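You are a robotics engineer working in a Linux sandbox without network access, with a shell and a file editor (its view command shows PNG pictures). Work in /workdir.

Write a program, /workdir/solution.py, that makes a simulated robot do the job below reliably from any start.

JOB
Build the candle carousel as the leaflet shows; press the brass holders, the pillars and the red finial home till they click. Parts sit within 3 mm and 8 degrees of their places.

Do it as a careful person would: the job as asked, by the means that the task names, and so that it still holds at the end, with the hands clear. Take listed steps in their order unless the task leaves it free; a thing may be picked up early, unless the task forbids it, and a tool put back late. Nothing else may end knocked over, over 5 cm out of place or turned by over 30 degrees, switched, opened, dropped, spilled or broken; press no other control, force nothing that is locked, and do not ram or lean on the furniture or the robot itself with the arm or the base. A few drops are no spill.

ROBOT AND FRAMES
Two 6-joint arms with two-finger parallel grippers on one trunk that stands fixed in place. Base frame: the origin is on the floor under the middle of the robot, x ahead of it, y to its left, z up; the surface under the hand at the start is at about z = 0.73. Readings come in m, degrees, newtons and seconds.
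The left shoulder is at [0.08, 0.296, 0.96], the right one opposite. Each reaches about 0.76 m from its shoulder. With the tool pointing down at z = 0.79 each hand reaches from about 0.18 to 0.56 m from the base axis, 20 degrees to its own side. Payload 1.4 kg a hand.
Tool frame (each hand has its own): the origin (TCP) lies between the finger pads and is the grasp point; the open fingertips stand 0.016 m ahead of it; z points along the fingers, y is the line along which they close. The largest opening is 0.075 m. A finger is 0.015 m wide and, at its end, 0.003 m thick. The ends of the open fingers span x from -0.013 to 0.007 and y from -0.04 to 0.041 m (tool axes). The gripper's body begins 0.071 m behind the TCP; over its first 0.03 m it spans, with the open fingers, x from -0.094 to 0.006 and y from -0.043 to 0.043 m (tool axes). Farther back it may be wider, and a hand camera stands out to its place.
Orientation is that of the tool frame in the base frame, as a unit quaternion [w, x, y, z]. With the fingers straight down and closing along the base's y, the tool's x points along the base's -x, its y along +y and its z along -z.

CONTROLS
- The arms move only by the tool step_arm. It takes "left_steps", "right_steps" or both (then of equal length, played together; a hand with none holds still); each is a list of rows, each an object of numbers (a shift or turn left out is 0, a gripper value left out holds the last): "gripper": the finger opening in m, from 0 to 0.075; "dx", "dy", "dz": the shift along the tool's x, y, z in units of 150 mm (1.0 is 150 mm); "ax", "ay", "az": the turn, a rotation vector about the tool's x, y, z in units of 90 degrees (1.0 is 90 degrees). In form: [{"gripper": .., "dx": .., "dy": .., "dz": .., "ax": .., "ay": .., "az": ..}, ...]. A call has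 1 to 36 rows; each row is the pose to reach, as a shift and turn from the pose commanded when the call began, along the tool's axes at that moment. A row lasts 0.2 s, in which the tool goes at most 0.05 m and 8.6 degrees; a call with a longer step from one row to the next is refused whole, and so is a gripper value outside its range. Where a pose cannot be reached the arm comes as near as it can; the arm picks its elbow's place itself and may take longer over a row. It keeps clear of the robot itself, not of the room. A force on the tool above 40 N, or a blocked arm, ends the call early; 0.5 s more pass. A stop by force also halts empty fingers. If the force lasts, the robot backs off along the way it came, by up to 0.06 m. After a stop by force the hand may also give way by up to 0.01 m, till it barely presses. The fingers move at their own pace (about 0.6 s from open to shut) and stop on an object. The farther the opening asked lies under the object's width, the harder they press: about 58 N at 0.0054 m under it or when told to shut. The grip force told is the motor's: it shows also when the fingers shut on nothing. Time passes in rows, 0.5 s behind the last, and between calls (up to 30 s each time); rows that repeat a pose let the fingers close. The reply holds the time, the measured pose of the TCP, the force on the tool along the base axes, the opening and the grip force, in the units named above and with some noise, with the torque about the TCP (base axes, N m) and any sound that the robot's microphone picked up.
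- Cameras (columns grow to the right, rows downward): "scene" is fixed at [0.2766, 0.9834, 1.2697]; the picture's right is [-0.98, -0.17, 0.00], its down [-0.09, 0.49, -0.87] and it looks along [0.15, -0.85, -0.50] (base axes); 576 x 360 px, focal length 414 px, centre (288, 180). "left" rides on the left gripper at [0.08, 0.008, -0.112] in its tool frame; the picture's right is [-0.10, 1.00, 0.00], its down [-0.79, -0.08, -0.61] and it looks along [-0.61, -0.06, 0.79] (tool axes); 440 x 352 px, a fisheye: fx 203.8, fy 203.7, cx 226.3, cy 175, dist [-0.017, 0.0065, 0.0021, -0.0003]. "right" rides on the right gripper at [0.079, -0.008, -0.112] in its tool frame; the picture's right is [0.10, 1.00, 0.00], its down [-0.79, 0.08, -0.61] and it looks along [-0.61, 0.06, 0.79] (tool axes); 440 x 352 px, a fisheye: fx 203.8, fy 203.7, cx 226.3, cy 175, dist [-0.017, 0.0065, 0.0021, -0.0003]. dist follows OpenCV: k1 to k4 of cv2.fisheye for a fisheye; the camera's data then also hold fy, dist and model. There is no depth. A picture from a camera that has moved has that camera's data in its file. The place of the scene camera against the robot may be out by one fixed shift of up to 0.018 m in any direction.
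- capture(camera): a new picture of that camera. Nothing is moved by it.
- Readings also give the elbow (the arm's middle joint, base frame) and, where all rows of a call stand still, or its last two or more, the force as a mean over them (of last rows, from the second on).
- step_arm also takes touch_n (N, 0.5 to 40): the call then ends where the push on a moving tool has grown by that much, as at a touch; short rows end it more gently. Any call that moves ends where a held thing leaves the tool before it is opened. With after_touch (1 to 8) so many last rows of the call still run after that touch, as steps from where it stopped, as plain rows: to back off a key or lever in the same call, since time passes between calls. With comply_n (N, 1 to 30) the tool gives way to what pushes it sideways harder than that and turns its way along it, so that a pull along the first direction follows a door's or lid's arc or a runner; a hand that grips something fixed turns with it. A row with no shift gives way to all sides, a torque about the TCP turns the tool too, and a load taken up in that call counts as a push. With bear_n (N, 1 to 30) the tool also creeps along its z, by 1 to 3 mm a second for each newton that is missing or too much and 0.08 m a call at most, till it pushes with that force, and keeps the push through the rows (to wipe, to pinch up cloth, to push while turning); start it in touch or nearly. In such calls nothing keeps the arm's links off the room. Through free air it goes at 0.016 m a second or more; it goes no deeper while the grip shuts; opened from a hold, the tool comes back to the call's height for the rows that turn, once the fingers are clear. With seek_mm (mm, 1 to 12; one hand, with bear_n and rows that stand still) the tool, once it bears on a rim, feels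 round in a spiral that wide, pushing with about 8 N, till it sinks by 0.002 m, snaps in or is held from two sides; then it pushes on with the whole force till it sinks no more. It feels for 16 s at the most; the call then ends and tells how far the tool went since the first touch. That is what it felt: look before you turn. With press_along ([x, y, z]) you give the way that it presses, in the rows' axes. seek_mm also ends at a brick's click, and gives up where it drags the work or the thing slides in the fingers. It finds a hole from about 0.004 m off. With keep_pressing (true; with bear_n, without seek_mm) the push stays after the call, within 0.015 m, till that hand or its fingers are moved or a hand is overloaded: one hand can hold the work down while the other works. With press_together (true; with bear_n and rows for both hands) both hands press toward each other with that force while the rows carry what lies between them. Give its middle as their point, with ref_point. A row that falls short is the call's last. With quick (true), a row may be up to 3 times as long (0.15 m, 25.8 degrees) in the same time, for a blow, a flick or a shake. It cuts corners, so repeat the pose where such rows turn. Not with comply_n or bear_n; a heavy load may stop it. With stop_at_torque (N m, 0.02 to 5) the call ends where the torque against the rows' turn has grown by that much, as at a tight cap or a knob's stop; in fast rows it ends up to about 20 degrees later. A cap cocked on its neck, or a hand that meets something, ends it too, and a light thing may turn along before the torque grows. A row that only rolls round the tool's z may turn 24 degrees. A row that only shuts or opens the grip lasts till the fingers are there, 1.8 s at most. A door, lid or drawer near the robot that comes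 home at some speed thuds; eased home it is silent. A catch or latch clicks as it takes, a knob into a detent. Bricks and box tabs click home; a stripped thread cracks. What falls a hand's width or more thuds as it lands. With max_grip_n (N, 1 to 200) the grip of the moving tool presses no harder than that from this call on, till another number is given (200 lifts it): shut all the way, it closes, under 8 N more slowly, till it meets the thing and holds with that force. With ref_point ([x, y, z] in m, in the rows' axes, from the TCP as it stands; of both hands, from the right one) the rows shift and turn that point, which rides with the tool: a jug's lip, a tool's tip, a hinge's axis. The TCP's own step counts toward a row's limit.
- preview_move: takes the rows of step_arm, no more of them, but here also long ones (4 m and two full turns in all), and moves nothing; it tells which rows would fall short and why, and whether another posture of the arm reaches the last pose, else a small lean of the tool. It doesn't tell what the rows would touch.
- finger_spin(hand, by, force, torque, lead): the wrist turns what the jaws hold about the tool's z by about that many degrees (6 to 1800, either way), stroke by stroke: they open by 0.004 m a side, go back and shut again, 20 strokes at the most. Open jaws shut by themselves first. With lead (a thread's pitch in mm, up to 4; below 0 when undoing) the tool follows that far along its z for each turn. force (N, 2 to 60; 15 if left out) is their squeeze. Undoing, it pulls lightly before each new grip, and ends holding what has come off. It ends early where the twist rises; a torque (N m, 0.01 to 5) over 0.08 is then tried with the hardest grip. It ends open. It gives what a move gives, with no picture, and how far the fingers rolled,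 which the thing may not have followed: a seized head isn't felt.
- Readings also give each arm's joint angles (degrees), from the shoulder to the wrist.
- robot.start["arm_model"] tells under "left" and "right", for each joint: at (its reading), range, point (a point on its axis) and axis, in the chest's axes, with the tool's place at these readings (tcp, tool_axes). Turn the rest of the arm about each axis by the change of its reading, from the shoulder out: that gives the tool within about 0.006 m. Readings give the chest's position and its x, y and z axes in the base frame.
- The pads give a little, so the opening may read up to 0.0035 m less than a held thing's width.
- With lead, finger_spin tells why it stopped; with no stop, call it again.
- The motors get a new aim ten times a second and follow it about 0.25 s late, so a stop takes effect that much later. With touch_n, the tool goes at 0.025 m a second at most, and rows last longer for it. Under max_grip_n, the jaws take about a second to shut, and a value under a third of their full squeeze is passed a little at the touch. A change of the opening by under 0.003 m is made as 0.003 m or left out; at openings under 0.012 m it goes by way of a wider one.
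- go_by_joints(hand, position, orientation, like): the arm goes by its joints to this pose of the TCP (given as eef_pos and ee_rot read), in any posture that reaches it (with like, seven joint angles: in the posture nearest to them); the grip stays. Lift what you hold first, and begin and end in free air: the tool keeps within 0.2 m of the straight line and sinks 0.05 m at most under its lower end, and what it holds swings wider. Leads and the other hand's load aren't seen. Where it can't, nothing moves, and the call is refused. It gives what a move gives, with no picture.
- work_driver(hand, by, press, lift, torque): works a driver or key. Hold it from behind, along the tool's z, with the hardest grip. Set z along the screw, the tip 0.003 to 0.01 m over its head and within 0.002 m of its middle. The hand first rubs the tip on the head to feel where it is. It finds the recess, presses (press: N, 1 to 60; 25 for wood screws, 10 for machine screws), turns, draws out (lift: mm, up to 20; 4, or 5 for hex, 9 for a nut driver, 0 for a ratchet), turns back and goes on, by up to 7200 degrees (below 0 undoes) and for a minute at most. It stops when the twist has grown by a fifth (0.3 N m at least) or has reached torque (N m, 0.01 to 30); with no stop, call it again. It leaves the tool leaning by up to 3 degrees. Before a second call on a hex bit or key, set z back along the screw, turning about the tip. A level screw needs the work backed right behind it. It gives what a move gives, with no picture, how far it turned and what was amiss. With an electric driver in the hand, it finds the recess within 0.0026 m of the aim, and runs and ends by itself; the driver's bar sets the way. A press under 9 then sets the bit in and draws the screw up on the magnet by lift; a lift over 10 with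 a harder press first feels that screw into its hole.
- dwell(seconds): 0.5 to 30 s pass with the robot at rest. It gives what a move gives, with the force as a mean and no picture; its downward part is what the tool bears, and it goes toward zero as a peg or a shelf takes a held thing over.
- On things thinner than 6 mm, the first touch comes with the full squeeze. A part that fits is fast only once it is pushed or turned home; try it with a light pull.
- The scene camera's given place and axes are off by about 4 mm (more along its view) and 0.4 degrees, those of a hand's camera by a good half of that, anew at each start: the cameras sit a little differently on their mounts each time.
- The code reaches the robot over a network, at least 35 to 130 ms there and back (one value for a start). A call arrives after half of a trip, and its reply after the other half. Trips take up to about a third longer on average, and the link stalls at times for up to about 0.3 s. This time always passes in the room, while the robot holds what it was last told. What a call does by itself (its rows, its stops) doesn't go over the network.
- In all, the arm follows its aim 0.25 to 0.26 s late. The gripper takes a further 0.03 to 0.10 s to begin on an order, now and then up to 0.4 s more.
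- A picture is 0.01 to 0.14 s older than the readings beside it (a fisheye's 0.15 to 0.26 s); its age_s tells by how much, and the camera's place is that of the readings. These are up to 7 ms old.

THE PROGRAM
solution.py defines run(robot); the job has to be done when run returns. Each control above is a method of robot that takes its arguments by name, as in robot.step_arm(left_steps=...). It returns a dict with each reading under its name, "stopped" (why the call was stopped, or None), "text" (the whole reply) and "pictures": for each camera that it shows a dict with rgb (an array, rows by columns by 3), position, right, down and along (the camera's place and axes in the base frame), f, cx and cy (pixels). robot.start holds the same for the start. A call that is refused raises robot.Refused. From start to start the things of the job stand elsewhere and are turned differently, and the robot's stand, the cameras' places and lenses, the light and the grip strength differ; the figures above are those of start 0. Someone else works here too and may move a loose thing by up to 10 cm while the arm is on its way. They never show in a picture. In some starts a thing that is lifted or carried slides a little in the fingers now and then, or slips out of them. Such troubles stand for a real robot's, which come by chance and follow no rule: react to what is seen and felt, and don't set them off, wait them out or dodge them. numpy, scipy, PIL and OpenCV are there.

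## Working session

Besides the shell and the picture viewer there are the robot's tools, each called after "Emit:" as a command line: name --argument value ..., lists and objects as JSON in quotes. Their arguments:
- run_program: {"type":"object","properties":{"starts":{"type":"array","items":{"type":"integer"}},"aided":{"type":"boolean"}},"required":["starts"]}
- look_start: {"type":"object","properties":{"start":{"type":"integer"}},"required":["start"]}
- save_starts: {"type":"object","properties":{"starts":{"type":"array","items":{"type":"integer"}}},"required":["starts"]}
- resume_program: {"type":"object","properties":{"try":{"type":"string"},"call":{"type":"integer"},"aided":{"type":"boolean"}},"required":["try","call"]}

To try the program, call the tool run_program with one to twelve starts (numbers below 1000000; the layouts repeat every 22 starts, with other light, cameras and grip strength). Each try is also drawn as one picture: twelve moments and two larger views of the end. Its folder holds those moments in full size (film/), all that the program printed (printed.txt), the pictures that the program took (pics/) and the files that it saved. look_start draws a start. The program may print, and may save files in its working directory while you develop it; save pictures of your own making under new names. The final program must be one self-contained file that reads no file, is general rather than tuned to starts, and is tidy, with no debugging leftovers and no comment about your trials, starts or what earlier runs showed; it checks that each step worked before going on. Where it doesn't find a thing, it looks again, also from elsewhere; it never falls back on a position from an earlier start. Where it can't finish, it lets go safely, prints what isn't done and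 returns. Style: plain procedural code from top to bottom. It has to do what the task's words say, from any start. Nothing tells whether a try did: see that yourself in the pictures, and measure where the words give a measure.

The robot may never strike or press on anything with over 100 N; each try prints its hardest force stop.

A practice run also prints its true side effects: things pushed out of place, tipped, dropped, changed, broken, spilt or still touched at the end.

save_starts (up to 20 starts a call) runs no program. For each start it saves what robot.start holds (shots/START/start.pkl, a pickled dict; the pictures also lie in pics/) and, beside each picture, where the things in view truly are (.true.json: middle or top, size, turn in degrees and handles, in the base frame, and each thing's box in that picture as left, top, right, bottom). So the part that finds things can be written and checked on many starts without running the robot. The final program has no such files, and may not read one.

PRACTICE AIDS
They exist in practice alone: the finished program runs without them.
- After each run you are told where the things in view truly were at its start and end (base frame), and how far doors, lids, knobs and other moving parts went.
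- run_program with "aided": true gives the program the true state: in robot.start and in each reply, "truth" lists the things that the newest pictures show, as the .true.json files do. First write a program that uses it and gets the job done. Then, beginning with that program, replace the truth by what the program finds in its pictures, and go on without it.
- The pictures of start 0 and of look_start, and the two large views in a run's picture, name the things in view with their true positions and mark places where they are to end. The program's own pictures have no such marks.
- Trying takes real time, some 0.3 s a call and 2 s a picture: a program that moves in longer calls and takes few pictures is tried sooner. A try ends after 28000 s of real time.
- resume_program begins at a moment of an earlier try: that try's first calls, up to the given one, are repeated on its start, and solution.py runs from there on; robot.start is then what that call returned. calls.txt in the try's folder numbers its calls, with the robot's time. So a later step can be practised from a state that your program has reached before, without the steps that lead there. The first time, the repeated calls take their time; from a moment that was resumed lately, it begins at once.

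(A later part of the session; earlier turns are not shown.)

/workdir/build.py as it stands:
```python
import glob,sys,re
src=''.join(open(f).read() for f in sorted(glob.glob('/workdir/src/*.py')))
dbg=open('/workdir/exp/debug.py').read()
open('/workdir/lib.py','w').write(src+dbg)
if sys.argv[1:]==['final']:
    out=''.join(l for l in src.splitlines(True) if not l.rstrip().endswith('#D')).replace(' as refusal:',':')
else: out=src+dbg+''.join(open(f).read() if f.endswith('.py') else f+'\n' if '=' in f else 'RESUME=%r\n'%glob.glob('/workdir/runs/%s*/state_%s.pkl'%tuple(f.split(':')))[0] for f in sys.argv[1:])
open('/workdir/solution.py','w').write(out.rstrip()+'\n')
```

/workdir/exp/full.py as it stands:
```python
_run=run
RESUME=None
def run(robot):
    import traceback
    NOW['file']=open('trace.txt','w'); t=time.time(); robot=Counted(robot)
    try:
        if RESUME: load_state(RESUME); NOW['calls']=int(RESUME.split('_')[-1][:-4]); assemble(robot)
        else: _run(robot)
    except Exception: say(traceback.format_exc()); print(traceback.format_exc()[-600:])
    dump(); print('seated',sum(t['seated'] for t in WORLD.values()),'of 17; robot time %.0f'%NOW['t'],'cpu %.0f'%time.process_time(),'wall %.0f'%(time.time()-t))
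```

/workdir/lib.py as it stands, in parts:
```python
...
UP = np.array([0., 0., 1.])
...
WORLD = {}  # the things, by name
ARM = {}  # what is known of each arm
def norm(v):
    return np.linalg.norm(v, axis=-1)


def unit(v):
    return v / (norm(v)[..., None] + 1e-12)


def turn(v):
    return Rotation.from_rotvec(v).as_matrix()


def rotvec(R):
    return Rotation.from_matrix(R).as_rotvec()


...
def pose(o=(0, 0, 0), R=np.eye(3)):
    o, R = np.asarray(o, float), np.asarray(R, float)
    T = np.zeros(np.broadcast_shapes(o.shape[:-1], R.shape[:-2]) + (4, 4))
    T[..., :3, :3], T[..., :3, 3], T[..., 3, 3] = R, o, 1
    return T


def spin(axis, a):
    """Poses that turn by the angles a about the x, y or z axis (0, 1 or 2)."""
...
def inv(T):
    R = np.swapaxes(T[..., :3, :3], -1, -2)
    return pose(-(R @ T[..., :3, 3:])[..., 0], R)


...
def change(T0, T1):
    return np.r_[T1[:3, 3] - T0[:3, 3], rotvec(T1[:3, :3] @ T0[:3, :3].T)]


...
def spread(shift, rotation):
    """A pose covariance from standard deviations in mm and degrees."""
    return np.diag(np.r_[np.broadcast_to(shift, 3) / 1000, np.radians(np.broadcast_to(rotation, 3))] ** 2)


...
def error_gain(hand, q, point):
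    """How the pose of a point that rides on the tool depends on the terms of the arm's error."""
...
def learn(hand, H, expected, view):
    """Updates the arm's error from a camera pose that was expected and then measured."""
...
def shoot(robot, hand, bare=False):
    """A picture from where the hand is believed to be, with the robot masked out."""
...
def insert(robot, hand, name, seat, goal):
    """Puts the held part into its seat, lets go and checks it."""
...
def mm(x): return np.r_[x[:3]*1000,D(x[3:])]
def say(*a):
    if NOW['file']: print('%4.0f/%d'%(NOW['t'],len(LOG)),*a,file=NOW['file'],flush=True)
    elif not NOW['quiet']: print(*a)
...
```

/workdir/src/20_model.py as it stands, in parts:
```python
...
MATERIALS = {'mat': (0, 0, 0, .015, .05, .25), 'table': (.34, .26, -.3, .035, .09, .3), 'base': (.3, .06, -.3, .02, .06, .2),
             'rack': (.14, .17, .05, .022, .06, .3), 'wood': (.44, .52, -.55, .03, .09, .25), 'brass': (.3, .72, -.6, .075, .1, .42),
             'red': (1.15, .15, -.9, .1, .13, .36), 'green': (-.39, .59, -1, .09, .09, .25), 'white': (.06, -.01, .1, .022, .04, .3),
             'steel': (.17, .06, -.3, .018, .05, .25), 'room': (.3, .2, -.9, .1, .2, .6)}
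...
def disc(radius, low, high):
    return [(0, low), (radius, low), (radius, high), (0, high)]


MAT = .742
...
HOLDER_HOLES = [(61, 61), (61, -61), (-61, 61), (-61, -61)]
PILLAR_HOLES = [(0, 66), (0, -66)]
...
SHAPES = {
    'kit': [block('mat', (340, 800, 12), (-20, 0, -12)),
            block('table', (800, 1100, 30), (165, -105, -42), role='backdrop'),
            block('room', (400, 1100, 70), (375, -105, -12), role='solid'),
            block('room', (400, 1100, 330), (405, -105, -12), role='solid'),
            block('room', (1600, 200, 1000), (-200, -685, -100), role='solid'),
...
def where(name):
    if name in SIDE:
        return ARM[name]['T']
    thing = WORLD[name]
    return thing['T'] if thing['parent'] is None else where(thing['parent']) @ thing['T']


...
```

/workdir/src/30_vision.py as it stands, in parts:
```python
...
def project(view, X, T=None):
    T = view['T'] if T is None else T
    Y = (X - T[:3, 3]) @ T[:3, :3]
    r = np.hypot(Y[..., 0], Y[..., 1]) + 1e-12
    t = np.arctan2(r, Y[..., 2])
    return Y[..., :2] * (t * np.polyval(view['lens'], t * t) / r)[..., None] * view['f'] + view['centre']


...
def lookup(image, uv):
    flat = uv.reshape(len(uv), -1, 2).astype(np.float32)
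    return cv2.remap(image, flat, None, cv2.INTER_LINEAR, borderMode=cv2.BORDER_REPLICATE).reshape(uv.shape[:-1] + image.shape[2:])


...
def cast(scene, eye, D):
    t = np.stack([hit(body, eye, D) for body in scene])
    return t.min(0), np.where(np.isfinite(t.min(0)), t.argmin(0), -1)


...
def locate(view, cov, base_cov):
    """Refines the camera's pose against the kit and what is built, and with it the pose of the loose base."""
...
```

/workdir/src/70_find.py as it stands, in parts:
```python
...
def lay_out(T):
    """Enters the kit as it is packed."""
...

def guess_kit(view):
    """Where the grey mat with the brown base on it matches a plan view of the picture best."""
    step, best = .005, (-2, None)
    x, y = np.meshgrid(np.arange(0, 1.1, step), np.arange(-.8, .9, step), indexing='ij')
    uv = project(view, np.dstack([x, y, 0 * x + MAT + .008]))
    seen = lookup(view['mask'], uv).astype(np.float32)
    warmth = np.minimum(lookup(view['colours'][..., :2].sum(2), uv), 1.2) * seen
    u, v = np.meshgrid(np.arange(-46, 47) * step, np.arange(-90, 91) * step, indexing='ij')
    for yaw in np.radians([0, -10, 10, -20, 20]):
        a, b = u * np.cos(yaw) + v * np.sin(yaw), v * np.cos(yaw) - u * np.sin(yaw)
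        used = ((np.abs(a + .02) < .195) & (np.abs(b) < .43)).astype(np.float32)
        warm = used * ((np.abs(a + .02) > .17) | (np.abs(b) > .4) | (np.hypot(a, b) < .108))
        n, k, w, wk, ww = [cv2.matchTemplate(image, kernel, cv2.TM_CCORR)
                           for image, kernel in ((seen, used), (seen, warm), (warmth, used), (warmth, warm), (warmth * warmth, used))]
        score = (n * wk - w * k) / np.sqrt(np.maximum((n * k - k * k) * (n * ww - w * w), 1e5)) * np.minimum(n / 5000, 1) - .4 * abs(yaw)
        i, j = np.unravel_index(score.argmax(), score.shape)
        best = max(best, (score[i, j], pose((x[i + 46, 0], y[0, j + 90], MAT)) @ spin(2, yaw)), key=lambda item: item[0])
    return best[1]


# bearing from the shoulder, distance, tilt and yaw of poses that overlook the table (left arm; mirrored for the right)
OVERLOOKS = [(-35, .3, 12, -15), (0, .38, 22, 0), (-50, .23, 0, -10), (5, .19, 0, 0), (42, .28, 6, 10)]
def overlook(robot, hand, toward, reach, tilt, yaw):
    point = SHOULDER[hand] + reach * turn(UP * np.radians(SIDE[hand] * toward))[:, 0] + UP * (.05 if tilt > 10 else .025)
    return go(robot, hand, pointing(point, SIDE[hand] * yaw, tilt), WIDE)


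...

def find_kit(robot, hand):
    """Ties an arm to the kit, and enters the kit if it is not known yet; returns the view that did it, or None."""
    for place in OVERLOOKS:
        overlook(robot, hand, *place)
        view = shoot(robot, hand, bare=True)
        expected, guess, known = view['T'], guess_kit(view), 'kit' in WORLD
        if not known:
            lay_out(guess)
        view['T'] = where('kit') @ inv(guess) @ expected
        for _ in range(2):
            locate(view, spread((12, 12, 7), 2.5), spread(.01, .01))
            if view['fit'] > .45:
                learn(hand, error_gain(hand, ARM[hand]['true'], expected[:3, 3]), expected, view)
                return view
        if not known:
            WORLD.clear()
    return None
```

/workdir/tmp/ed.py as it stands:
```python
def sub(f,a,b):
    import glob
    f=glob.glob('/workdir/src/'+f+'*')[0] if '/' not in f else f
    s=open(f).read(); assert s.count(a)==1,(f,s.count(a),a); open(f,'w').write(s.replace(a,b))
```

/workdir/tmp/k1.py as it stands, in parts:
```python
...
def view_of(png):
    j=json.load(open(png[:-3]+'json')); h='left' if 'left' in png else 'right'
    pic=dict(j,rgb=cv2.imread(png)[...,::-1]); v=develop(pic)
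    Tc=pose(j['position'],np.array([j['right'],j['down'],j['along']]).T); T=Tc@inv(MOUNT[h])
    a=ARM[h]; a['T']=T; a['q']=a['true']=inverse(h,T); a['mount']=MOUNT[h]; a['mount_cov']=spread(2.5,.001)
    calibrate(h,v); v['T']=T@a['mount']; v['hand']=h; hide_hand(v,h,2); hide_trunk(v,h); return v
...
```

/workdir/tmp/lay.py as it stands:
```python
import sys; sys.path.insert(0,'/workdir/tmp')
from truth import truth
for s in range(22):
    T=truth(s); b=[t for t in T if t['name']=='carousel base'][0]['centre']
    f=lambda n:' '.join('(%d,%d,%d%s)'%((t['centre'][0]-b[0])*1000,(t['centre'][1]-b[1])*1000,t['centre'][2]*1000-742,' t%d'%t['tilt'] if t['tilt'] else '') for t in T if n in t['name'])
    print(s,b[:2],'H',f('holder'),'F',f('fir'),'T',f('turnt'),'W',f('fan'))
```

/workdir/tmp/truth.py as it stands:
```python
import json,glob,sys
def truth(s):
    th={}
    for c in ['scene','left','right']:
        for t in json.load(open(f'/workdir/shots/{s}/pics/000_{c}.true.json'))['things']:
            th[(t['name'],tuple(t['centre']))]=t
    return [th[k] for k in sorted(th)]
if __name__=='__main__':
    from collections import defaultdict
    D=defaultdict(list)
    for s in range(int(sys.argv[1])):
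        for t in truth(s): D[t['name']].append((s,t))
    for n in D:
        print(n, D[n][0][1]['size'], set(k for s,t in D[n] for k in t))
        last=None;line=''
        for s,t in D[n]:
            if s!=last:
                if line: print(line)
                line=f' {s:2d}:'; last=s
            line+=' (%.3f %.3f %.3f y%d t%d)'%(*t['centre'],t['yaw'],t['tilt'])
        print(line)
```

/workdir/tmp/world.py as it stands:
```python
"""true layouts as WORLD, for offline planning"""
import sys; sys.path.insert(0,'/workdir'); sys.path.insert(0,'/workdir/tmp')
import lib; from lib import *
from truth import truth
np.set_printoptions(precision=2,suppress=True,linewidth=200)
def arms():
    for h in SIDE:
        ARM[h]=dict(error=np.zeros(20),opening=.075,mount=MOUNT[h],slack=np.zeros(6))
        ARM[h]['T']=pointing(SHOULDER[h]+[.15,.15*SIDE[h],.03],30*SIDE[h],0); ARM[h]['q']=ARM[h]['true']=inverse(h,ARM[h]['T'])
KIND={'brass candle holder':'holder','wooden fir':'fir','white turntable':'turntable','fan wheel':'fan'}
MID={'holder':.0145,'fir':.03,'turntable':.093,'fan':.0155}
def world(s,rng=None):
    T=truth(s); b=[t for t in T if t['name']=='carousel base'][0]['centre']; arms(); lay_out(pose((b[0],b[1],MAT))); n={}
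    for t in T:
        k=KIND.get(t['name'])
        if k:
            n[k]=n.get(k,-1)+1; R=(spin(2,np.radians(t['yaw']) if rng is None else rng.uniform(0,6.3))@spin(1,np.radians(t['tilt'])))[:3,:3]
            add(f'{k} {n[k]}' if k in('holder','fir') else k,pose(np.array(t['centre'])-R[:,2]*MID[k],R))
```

```bash
cd /workdir; cat > tmp/e.py <<'E'
import sys; sys.path.insert(0,'/workdir/tmp')
from ed import sub
sub('20',"holes=[(x, y, 20, 4.2) for x, y in HOLDER_HOLES + PILLAR_HOLES]","holes=[(x, y, 20, 4.4) for x, y in HOLDER_HOLES + PILLAR_HOLES]")
sub('20',"disc(9.8, 20.1, 29.7), holes=[(0, 0, 29.7, 4.2)]","disc(9.9, 20.4, 29.3), holes=[(0, 0, 29.3, 4.5)]")
sub('20',"(2.5, 126), (2.5, 136), (1, 140), (0, 140)","(2.9, 126), (2.9, 136.5), (1.5, 140), (0, 140)")
E
python tmp/e.py; cat runs/026_start22/trace.txt | cut -c1-200; cat tmp/k1.py; ls runs/026_start22/pics | head -30; python tmp/lay.py | cut -c1-220
```

```text
  28/0 no way for right [ 0.25 -0.32  0.98] leeway 8 gaps [11.55 -1.36]
  28/0 no way for right [ 0.27 -0.49  0.98] leeway 13 gaps [  11.55 -136.9 ]
"""replay find_kit views of a run"""
import json,re
from show import *
import world as W
def view_of(png):
    j=json.load(open(png[:-3]+'json')); h='left' if 'left' in png else 'right'
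    pic=dict(j,rgb=cv2.imread(png)[...,::-1]); v=develop(pic)
    Tc=pose(j['position'],np.array([j['right'],j['down'],j['along']]).T); T=Tc@inv(MOUNT[h])
    a=ARM[h]; a['T']=T; a['q']=a['true']=inverse(h,T); a['mount']=MOUNT[h]; a['mount_cov']=spread(2.5,.001)
    calibrate(h,v); v['T']=T@a['mount']; v['hand']=h; hide_hand(v,h,2); hide_trunk(v,h); return v
if __name__=='__main__':
    ims=[]
    for run in sys.argv[1:]:
        s=int(run.split('start')[1])%22; W.world(s); true=where('kit')
        for png in [p for p in sorted(glob.glob(f'/workdir/runs/{run}/pics/*t.png')) if '000_' not in p][:7]:
            W.arms(); v=view_of(png); exp=v['T']; g=guess_kit(v); lay_out(g); f=[]
            for _ in range(2): locate(v,spread((12,12,7),2.5),spread(.01,.01)); f.append(v['fit'])
            print(png[-13:],'guess',mm(change(true,g)).round(),'fit',np.round(f,2),'cam',mm(change(exp,true@inv(g)@v['T'])).round(1))
            ims.append(paint(v,0,1.2,text=png[-13:]))
    sheet(ims,3)
000_left.json
000_left.png
000_right.json
000_right.png
000_scene.json
000_scene.png
007_left.json
007_left.png
011_left.json
011_left.png
016_right.json
016_right.png
021_right.json
021_right.png
027_right.json
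027_right.png
028_right.json
028_right.png
029_right.json
029_right.png
0 [0.475, 0.17] H (-201,339,1 t42) (-188,76,14) (-184,129,14) F (-176,-398,30) (-176,-135,30) (-20,-192,30) T (43,-449,70 t42) W (44,312,15)
1 [0.525, 0.07] H (-179,195,14) (-121,398,14) (-54,287,14) F (-153,-409,18) (-148,-88,30) (-11,-265,11 t101) T (50,-452,70 t42) W (72,314,15)
2 [0.525, 0.07] H (-217,243,2 t105) (-162,-75,14) (-146,119,14) F (-199,-263,18) (-28,-187,30) (-25,-143,30) T (25,-330,95) W (39,251,15)
3 [0.575, 0.12] H (-182,144,14) (-170,92,14) (-93,429,2 t105) F (-184,-234,30) (-146,28,30) (-101,-162,30) T (25,-329,95) W (35,270,15)
4 [0.425, 0.17] H (-201,212,1 t42) (-176,373,14) (-84,435,2 t107) F (-182,-52,30) (-96,-279,30) (-77,-110,12 t101) T (49,-458,70 t29) W (46,254,15)
5 [0.575, 0.02] H (-179,283,14) (-168,211,14) (-106,236,13 t42) F (-188,-313,30) (-151,-57,30) (-19,-213,13 t90) T (25,-330,95) W (29,324,15)
6 [0.475, 0.07] H (-181,101,14) (-175,397,14) (-95,268,14) F (-197,-267,18) (-189,-96,30) (-19,-247,30) T (25,-330,95) W (86,341,15)
7 [0.425, 0.07] H (-219,386,2 t106) (-160,119,14) (-96,255,14) F (-180,-66,30) (-142,-2,30) (-107,-293,30) T (95,-455,70 t29) W (48,350,15)
8 [0.575, 0.07] H (-163,334,13 t42) (-54,163,14) (-2,195,14) F (-168,-108,30) (-104,-317,30) (-98,-156,30) T (25,-330,95) W (23,327,15)
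9 [0.475, 0.17] H (-217,15,2 t104) (-186,186,14) (-103,340,14) F (-181,-299,30) (-136,-86,30) (-62,-367,30) T (95,-399,93) W (35,270,15)
10 [0.525, 0.02] H (-186,81,14) (-172,207,13 t42) (-99,325,13 t42) F (-184,-365,30) (-179,21,30) (-8,-258,11 t101) T (25,-330,95) W (62,350,15)
11 [0.425, 0.17] H (-184,348,14) (-159,411,1 t42) (-98,353,14) F (-184,-64,30) (-145,99,30) (-42,-229,30) T (84,-408,81) W (35,270,15)
12 [0.525, 0.17] H (-202,332,1 t42) (-107,234,13 t42) (-72,397,14) F (-141,-51,30) (-67,-320,30) (15,-279,30) T (29,-455,70 t42) W (35,270,15)
13 [0.525, 0.07] H (-218,308,2 t104) (-186,64,14) (-170,188,14) F (-182,-142,30) (-98,-275,30) (-35,-141,30) T (25,-330,95) W (44,350,15)
14 [0.525, 0.02] H (-219,166,2 t104) (-162,117,14) (-92,364,14) F (-145,5,30) (-108,-160,30) (-79,-329,30) T (28,-454,70 t42) W (39,315,15)
15 [0.525, 0.12] H (-202,179,1 t42) (-184,399,14) (-165,114,14) F (-178,-136,30) (-25,-231,30) (-12,-188,30) T (39,-408,81) W (30,312,15)
16 [0.475, 0.17] H (-202,201,1 t42) (-137,391,14) (-67,424,2 t105) F (-189,-349,30) (-182,-236,30) (-43,-229,30) T (25,-330,95) W (35,270,15)
17 [0.525, 0.12] H (-173,399,14) (-163,331,13 t42) (-160,70,14) F (-150,-395,30) (-85,-387,30) (-23,-198,30) T (79,-461,70 t29) W (48,345,15)
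18 [0.525, 0.12] H (-224,165,2 t110) (-172,331,14) (-84,227,14) F (-161,-117,30) (-143,-60,30) (-26,-224,30) T (31,-425,70 t42) W (35,270,15)
19 [0.575, 0.02] H (-221,170,2 t107) (-214,325,2 t104) (-165,273,13 t42) F (-185,-83,30) (-161,-8,30) (-97,-198,30) T (93,-405,81) W (35,269,15)
20 [0.525, 0.07] H (-186,291,14) (-165,129,14) (-76,413,1 t42) F (-200,-135,18) (-151,9,30) (-103,-138,30) T (25,-330,95) W (35,270,15)
21 [0.475, 0.07] H (-106,260,13 t42) (-103,337,13 t42) (-53,431,2 t104) F (-185,-89,30) (-176,-396,30) (-152,-37,30) T (63,-448,70 t42) W (35,270,15)
```

```bash
cd /workdir; python build.py exp/full.py; cat tmp/world.py; cd tmp; python k1.py 026_start22
```

```text
"""true layouts as WORLD, for offline planning"""
import sys; sys.path.insert(0,'/workdir'); sys.path.insert(0,'/workdir/tmp')
import lib; from lib import *
from truth import truth
np.set_printoptions(precision=2,suppress=True,linewidth=200)
def arms():
    for h in SIDE:
        ARM[h]=dict(error=np.zeros(20),opening=.075,mount=MOUNT[h],slack=np.zeros(6))
        ARM[h]['T']=pointing(SHOULDER[h]+[.15,.15*SIDE[h],.03],30*SIDE[h],0); ARM[h]['q']=ARM[h]['true']=inverse(h,ARM[h]['T'])
KIND={'brass candle holder':'holder','wooden fir':'fir','white turntable':'turntable','fan wheel':'fan'}
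MID={'holder':.0145,'fir':.03,'turntable':.093,'fan':.0155}
def world(s,rng=None):
    T=truth(s); b=[t for t in T if t['name']=='carousel base'][0]['centre']; arms(); lay_out(pose((b[0],b[1],MAT))); n={}
    for t in T:
        k=KIND.get(t['name'])
        if k:
            n[k]=n.get(k,-1)+1; R=(spin(2,np.radians(t['yaw']) if rng is None else rng.uniform(0,6.3))@spin(1,np.radians(t['tilt'])))[:3,:3]
            add(f'{k} {n[k]}' if k in('holder','fir') else k,pose(np.array(t['centre'])-R[:,2]*MID[k],R))
/007_left.png guess [ 265. -325.    0.    0.    0.    0.] fit [0.16 0.11] cam [-281.2  319.5   -4.7   -2.4    8.1   -1.2]
/011_left.png guess [-10.  10.   0.   0.   0. -10.] fit [0.58 0.58] cam [-2.8 -0.8  2.3 -2.7  1.2  0.9]
016_right.png guess [ 360. -250.    0.    0.    0.   10.] fit [0.12 0.16] cam [-373.7  343.8   -1.1   -1.7    3.9  -17.5]
021_right.png guess [ -45. -520.    0.    0.    0.   10.] fit [0.05 0.07] cam [ 76.9 527.   12.1  -3.6 -11.6  -5. ]
027_right.png guess [ -50. -520.    0.    0.    0.    0.] fit [0.17 0.18] cam [ 37.2 520.1   3.4   5.3   1.8  -2.1]
028_right.png guess [ -50. -520.    0.    0.    0.    0.] fit [0.13 0.14] cam [ 54.2 517.4  -3.1   3.3   4.2   2.6]
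029_right.png guess [ -50. -520.    0.    0.    0.    0.] fit [0.13 0.15] cam [ 40.3 520.7   5.5   5.9   2.5  -3.6]
```

View /workdir/tmp/a.png

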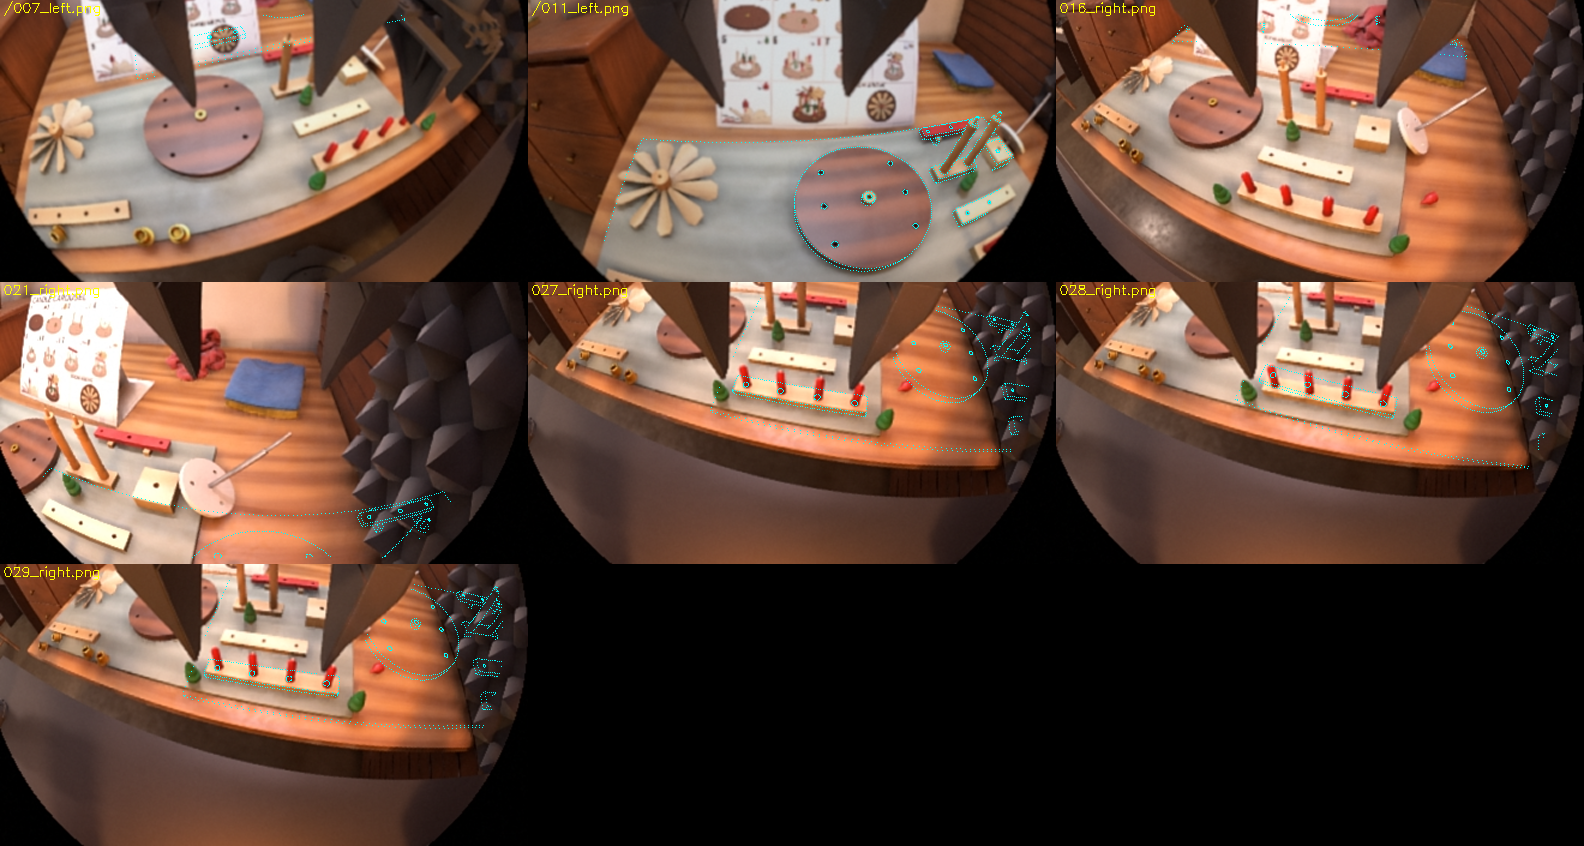

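```bash
cd /workdir; cat > tmp/e.py <<'E'
import sys; sys.path.insert(0,'/workdir/tmp')
from ed import sub
s=open('/workdir/src/70_find.py').read()
a,b=s.index('def guess_kit'),s.index('# bearing from')
s=s[:a]+'''def guess_kit(view, count):
    """The poses within the robot's reach at which a plan of the kit matches a plan view of the picture best."""
    step, weights, scores, yaws = .005, np.array([1, .7, .25]), [], np.radians([0, -8, 8, -16, 16])
    X = np.dstack(np.meshgrid(np.arange(.07, .98, step), np.arange(-.75, .9, step), MAT + .008, indexing='ij'))
    seen = lookup(view['mask'], project(view, X)).astype(np.float32)
    picture = np.float32(lookup(view['colours'], project(view, X)) * weights * seen[..., None])
    P = np.dstack(np.meshgrid(np.arange(-46, 47) * step, np.arange(-90, 91) * step, 0, indexing='ij'))
    plan = [b for b in SHAPES['kit'] + SHAPES['base'] if b['role'] != 'solid']
    colours = np.array([MATERIALS[b['colour']][:3] for b in plan] + [MATERIALS['table'][:3]]) * weights
    for yaw in yaws:
        Y = P @ turn(UP * yaw)
        used = np.float32((np.abs(Y[..., :2] + [.02, 0]) < [.195, .43]).all(2))
        model = np.float32(colours[cast(plan, 20 * UP, unit(Y.reshape(-1, 3) - 20 * UP))[1]].reshape(Y.shape) * used[..., None])
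        n, both, squares, model_squares, *sums = [cv2.matchTemplate(np.ascontiguousarray(a), np.ascontiguousarray(b), cv2.TM_CCORR) for a, b in
                                                  [(seen, used), (picture, model), ((picture ** 2).sum(2), used), (seen, (model ** 2).sum(2))]
                                                  + [(picture[..., c], used) for c in range(3)] + [(seen, model[..., c]) for c in range(3)]]
        a, b = np.array(sums[:3]), np.array(sums[3:])
        spreads = np.maximum((n * squares - (a * a).sum(0)) * (n * model_squares - (b * b).sum(0)), 1e5)
        scores.append((n * both - (a * b).sum(0)) / np.sqrt(spreads) * np.minimum(n / 5000, 1) - .3 * abs(yaw))
    score, X, found = np.max(scores, 0), X[46:-46, 90:-90], []
    for _ in range(count):
        i = np.unravel_index(score.argmax(), score.shape)
        found.append(pose((*X[i][:2], MAT)) @ spin(2, yaws[np.argmax(scores, 0)[i]]))
        score[norm(X - X[i]) < .04] = -2
    return found


'''+s[b:]
a,b=s.index('def find_kit'),len(s)
s=s[:a]+'''def find_kit(robot, hand):
    """Ties an arm to the kit, and enters the kit if it is not known yet; returns the view that did it, or None."""
    known = 'kit' in WORLD
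    for place in OVERLOOKS:
        overlook(robot, hand, *place)
        view = shoot(robot, hand, bare=True)
        expected = view['T']
        for guess in guess_kit(view, 3) + ([where('kit')] if known else []):
            if not known:
                lay_out(guess)
            view['T'] = where('kit') @ inv(guess) @ expected
            for _ in range(2):
                locate(view, spread((12, 12, 7), 2.5), spread(.01, .01))
            say('  kit', hand, guess[:2, 3], 'fit %.2f' % view['fit'])  #D
            if view['fit'] > .4:
                if not known:
                    camera = inv(where('kit')) @ view['T']
                    kit = expected @ inv(camera)
                    lay_out(pose((*kit[:2, 3], MAT)) @ spin(2, rotvec(kit[:3, :3])[2]))
                    view['T'] = where('kit') @ camera
                learn(hand, error_gain(hand, ARM[hand]['true'], expected[:3, 3]), expected, view)
                return view
        if not known:
            WORLD.clear()
    return None


'''
open('/workdir/src/70_find.py','w').write(s)
E
python tmp/e.py; python build.py exp/full.py; cat > tmp/k2.py <<'E'
from k1 import *
import time
for run in sorted(glob.glob('/workdir/runs/02[0456]*')):
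    run=run.split('/')[-1]
    s=int(run.split('start')[1])%22; W.world(s); true=where('kit'); P=[p for p in sorted(glob.glob(f'/workdir/runs/{run}/pics/*t.png')) if '000_' not in p]
    for png in [p for p in P if 'left' in p][:1]+[p for p in P if 'right' in p][:1]:
        W.arms(); v=view_of(png); exp=v['T']; t=time.time(); G=guess_kit(v,3); t=time.time()-t; out=[]
        for g in G:
            lay_out(g); v['T']=exp
            for _ in range(2): locate(v,spread((12,12,7),2.5),spread(.01,.01))
            out.append('%s %.2f'%(mm(change(true,g))[[0,1,5]].round(),v['fit']))
        print(run,png[-13:],*out,'%.1fs'%t,sep=' | ')
E
cd tmp; python k2.py
```

```text
020_start1 | /004_left.png | [-20.  10.   0.] 0.71 | [-30. -30.   0.] 0.71 | [-25.  50.   0.] 0.71 | 0.1s
020_start1 | 022_right.png | [-30.  -5.   0.] 0.68 | [-35. -45.   0.] 0.68 | [-35.  35.   0.] 0.68 | 0.1s
020_start10 | /003_left.png | [ 15. -15.   0.] 0.59 | [10. 25.  0.] 0.59 | [ 15. -55.   0.] 0.59 | 0.1s
020_start10 | 022_right.png | [-15.  15.   0.] 0.63 | [-15.  55.   0.] 0.63 | [-25. -25.   0.] 0.63 | 0.1s
020_start11 | /003_left.png | [-20.  30.   0.] 0.70 | [-35. 275.   0.] 0.07 | [-30.  70.   0.] 0.70 | 0.1s
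020_start11 | 030_right.png | [-15. -30.   0.] 0.62 | [-15. -70.   0.] 0.62 | [-55. -30.  -8.] 0.62 | 0.1s
020_start19 | /003_left.png | [ 15. -20.   0.] 0.68 | [ 70. -15.   8.] 0.68 | [-25. -20.   0.] 0.68 | 0.1s
020_start19 | 022_right.png | [-15. -10.   0.] 0.60 | [-15. -50.   0.] 0.60 | [-15.  30.   0.] 0.60 | 0.1s
020_start21 | /003_left.png | [ 20. -20.   0.] 0.67 | [ 60. -25.   8.] 0.67 | [15. 20.  0.] 0.67 | 0.1s
020_start21 | 023_right.png | [-15. -40.   0.] 0.65 | [-15.   0.   0.] 0.65 | [-15. -80.   0.] 0.65 | 0.1s
020_start4 | /003_left.png | [  0. -35.   0.] 0.70 | [0. 5. 0.] 0.70 | [ 45. -40.   0.] 0.70 | 0.1s
020_start4 | 054_right.png | [25. 25.  0.] 0.60 | [25. 75.  0.] 0.60 | [315. 195.  16.] 0.20 | 0.1s
024_start2 | /004_left.png | [-15.  10.   0.] 0.67 | [25. 10.  8.] 0.67 | [-35.  45.   0.] 0.67 | 0.1s
024_start2 | 009_right.png | [ 5. 30.  0.] 0.68 | [  0. -10.   0.] 0.68 | [  5. 140.   0.] 0.25 | 0.1s
024_start6 | /004_left.png | [-10. -10.   0.] 0.65 | [ 50. -10.   0.] 0.65 | [-15. -50.   0.] 0.65 | 0.1s
024_start6 | 009_right.png | [-15.  -5.   0.] 0.61 | [-15. -45.   0.] 0.61 | [-70.   0.   0.] 0.61 | 0.1s
024_start7 | /004_left.png | [-5. 30.  0.] 0.68 | [ -5. -10.   0.] 0.68 | [-5. 70.  0.] 0.68 | 0.1s
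024_start7 | 013_right.png | [-10.  15.   0.] 0.68 | [-10.  55.   0.] 0.68 | [-10. -25.   0.] 0.68 | 0.1s
026_start22 | /007_left.png | [15.  0.  0.] 0.57 | [10. 40.  0.] 0.57 | [ 10. -40.   0.] 0.57 | 0.1s
026_start22 | 016_right.png | [ 270. -250.    0.] 0.15 | [-45. -60.   0.] 0.64 | [ 270. -290.    0.] 0.12 | 0.1s
026_start23 | /007_left.png | [-25.  15.   0.] 0.70 | [-30. -25.   0.] 0.70 | [ 220. -195.    0.] 0.11 | 0.1s
026_start23 | 016_right.png | [-40.  -5.   0.] 0.58 | [-45. -45.   0.] 0.58 | [-45.  35.   0.] 0.58 | 0.1s
026_start24 | /006_left.png | [-15.  10.   0.] 0.65 | [-50.  30.   0.] 0.65 | [25. 10.  8.] 0.65 | 0.1s
026_start24 | 011_right.png | [ 5. 30.  0.] 0.66 | [  0. -10.   0.] 0.66 | [  5. 140.   0.] 0.33 | 0.1s
026_start25 | /006_left.png | [ 15. -40.   0.] 0.60 | [10.  0.  0.] 0.60 | [ 55. -40.   0.] 0.60 | 0.1s
026_start25 | 011_right.png | [ 5. 15.  0.] 0.66 | [ 5. 80.  0.] 0.66 | [  5. 120.   0.] 0.32 | 0.1s
026_start26 | /007_left.png | [  0. -35.   0.] 0.67 | [ 45. -40.   0.] 0.67 | [0. 5. 0.] 0.67 | 0.1s
026_start26 | 022_right.png | [25. 25.  0.] 0.67 | [25. 75.  0.] 0.67 | [310. 210.  16.] 0.22 | 0.1s
026_start28 | /006_left.png | [-10. -15.   0.] 0.64 | [ 50. -15.   0.] 0.64 | [-10. -55.   0.] 0.64 | 0.1s
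026_start28 | 011_right.png | [-15.   0.   0.] 0.61 | [-15. -40.   0.] 0.61 | [50.  0.  0.] 0.61 | 0.1s
026_start29 | /006_left.png | [-5. 20.  0.] 0.61 | [-5. 60.  0.] 0.61 | [-10. -20.   0.] 0.61 | 0.1s
026_start29 | 016_right.png | [-10.  15.   0.] 0.64 | [-10.  55.   0.] 0.64 | [-10. -25.   0.] 0.63 | 0.1s
026_start30 | /006_left.png | [-15.  40.   0.] 0.65 | [-35.  75.  -8.] 0.57 | [ 5. 75.  0.] 0.65 | 0.1s
026_start30 | 017_right.png | [10. 20.  0.] 0.65 | [-30.  20.   0.] 0.65 | [  5. -20.   0.] 0.65 | 0.1s
026_start31 | /006_left.png | [-10.   0.   0.] 0.67 | [-15.  40.   0.] 0.67 | [-15. -40.   0.] 0.67 | 0.1s
026_start31 | 011_right.png | [ 5. 15.  0.] 0.61 | [10. 90.  0.] 0.61 | [270. 130.  16.] 0.13 | 0.1s
026_start32 | /007_left.png | [ 15. -10.   0.] 0.69 | [ 15. -50.   0.] 0.68 | [10. 30.  0.] 0.69 | 0.1s
026_start32 | 011_right.png | [-10.  15.   0.] 0.66 | [-10.  55.   0.] 0.66 | [-30. -20.   0.] 0.66 | 0.1s
026_start35 | /006_left.png | [ 0. 10.  0.] 0.67 | [ 0. 50.  0.] 0.67 | [  0. -30.   0.] 0.67 | 0.1s
026_start35 | 011_right.png | [-10. -20.   0.] 0.70 | [-30. -55.   0.] 0.70 | [-50. -15.   0.] 0.70 | 0.1s
026_start41 | /007_left.png | [ 15. -20.   0.] 0.66 | [ 70. -20.   8.] 0.65 | [-25. -25.   0.] 0.65 | 0.1s
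026_start41 | 012_right.png | [-15. -10.   0.] 0.61 | [-20. -50.   0.] 0.61 | [-20.  30.   0.] 0.61 | 0.1s
```

```bash
cd /workdir; sed -i "s/score\[norm(X - X\[i\]) < .04\] = -2/score[norm(X - X[i]) < .07] = -2/; s/guess_kit(view, 3)/guess_kit(view, 4)/; s/if view\['fit'\] > .4:/if view['fit'] > .45:/" src/70_find.py; grep -h "examine\|plan \|LOST\|MISSED\|held\| at " runs/026_start28/trace.txt | head -36 | cut -c1-150; python tmp/show.py 026_start28 8 24 4 4n:holder_1 5n:holder_1 6n:holder_1 7n:holder_1 8n:holder_1 9n:holder_1 19n:holder_0 21n:holder_0  5:holder_1 6:holder_1 7:holder_1 8:holder_1 9:holder_1 20:holder_0 21:holder_0 22:holder_0
```

```text
  34/4    examine fan t0:0.44+0.59
  34/4    examine turntable t1:0.49+0.59 t110:0.26+0.35
  34/4    examine fir 0 t1:0.70+0.70
  34/4    examine fir 1 t0:0.77+0.62
  34/4    examine fir 2 t90:0.18+-0.98 t1:0.72+-0.09 t101:0.23+-0.72
  34/4    examine fir 2 t1:0.64+0.49
  34/4    examine holder 0 t0:0.45+0.68 t180:0.38+0.68 t42:0.49+0.67
  34/4    examine holder 1 t0:0.64+0.69 t42:0.57+0.66 t180:0.50+0.64
  34/4    examine holder 2 t43:0.36+0.65 t0:0.51+0.60 t180:0.33+0.56
  34/4    examine holder 3 t0:0.38+0.54 t42:0.52+0.54 t105:0.35+0.49
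  34/4    examine finial t113:0.53+0.82 t115:0.29+0.58 t89:0.71+0.79
  34/4   plan holder 1 [-175.  399.    0.] t0 h-52 cost 0.3 left lean 14/-0 at [ 0. -1. 27.]
  53/5    examine holder 1 t0:0.59+0.75 t107:0.47+0.64 t41:0.47+0.90 t41:0.33+0.68
  53/5   plan holder 1 [-176.  407.    3.] t41 h-90 cost 0.4 left lean 14/0 at [-1. -0. 27.]
  61/6    examine holder 1 t40:0.46+0.75 t180:0.32+0.64 t0:0.74+0.83 t40:0.39+0.77 t40:0.45+0.74
  61/6   plan holder 1 [-175.  398.    0.] t0 h-39 cost 0.3 left lean 14/-0 at [ 0. -1. 27.]
  69/7    examine holder 1 t0:0.63+0.73 t106:0.40+0.64 t41:0.31+0.70 t44:0.50+0.87
  69/7   plan holder 1 [-182.  406.    3.] t44 h-50 cost 0.4 left lean 14/0 at [-1.  0. 27.]
  78/8    examine holder 1 t44:0.42+0.64 t180:0.22+0.54 t1:0.69+0.70 t41:0.39+0.64 t40:0.39+0.60
  78/8   plan holder 1 [-175.  398.    0.] t1 h-179 cost 0.3 left lean 14/0 at [-1.  0. 27.]
  86/9    examine holder 1 t1:0.63+0.65 t1:0.60+0.63 t108:0.28+0.41 t40:0.36+0.53 t104:0.29+0.45
  92/10   at holder 1 share 0.62 cover 0.45 [ 0.2 -0.4  0.2 -0.2  0.2  0. ] miss [-1.97  1.36 -2.1 ]
 101/11   held holder 1 opening 20.7 share 0.68 moved [-2.7 -0.5  0.9  1.3 -3.6 -0.2] lean 11/1 at [-1.  1. 27.]
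 148/19   plan holder 0 [-178.   -7.    3.] t42 h-119 cost 0.7 left lean 28/0 at [-1. -1. 27.]
 167/20    examine holder 0 t42:0.37+0.60 t1:0.41+0.65 t105:0.39+0.61 t42:0.39+0.65 t180:0.32+0.63
 167/20   plan holder 0 [-184.  -17.   -1.] t1 h-159 cost 0.7 left lean 28/0 at [ 0.  1. 27.]
 175/21    examine holder 0 t0:0.59+0.41 t106:0.54+0.45 t42:0.52+0.45 t106:0.53+0.44
 182/22   at holder 0 share 0.37 cover 0.73 [-0.2 -0.1  0.1  0.1 -0.3  0. ] miss [ 0.56 -0.67 -3.12]
 190/23   held holder 0 opening 26.0 share 0.32 moved [ 0.1  0.  -2.5 -0.5  5.8  2. ] lean 34/-2 at [ 1.  2. 23.]
 273/41    !! left stopped in row 1 (left hand): the held thing left the tool; the commanded pose is now the measured one ['stopped in row 1 (left han
 292/45 LOST holder 0 [ 63. -62.  30.] t18 h-38
 310/47    examine holder 0 t105:0.41+0.41 t106:0.45+0.41 t42:0.57+0.41
 310/47   plan holder 2 [-184.  102.   -0.] t0 h77 cost 0.7 right lean 28/-0 at [-1. -1. 27.]
 319/48    examine holder 2 t1:0.54+0.57 t0:0.52+0.57 t42:0.45+0.43 t107:0.37+0.39 t104:0.32+0.46
 325/49   at holder 2 share 0.73 cover 0.45 [ 0.5  0.8 -0.3  0.1 -0.2 -0. ] miss [-1.62  2.05 -3.98]
 333/50   held holder 2 opening 20.7 share 0.76 moved [-1.5  0.2  1.1 -0.1  1.1 -0.2] lean 29/-1 at [-2. -3. 26.]
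```

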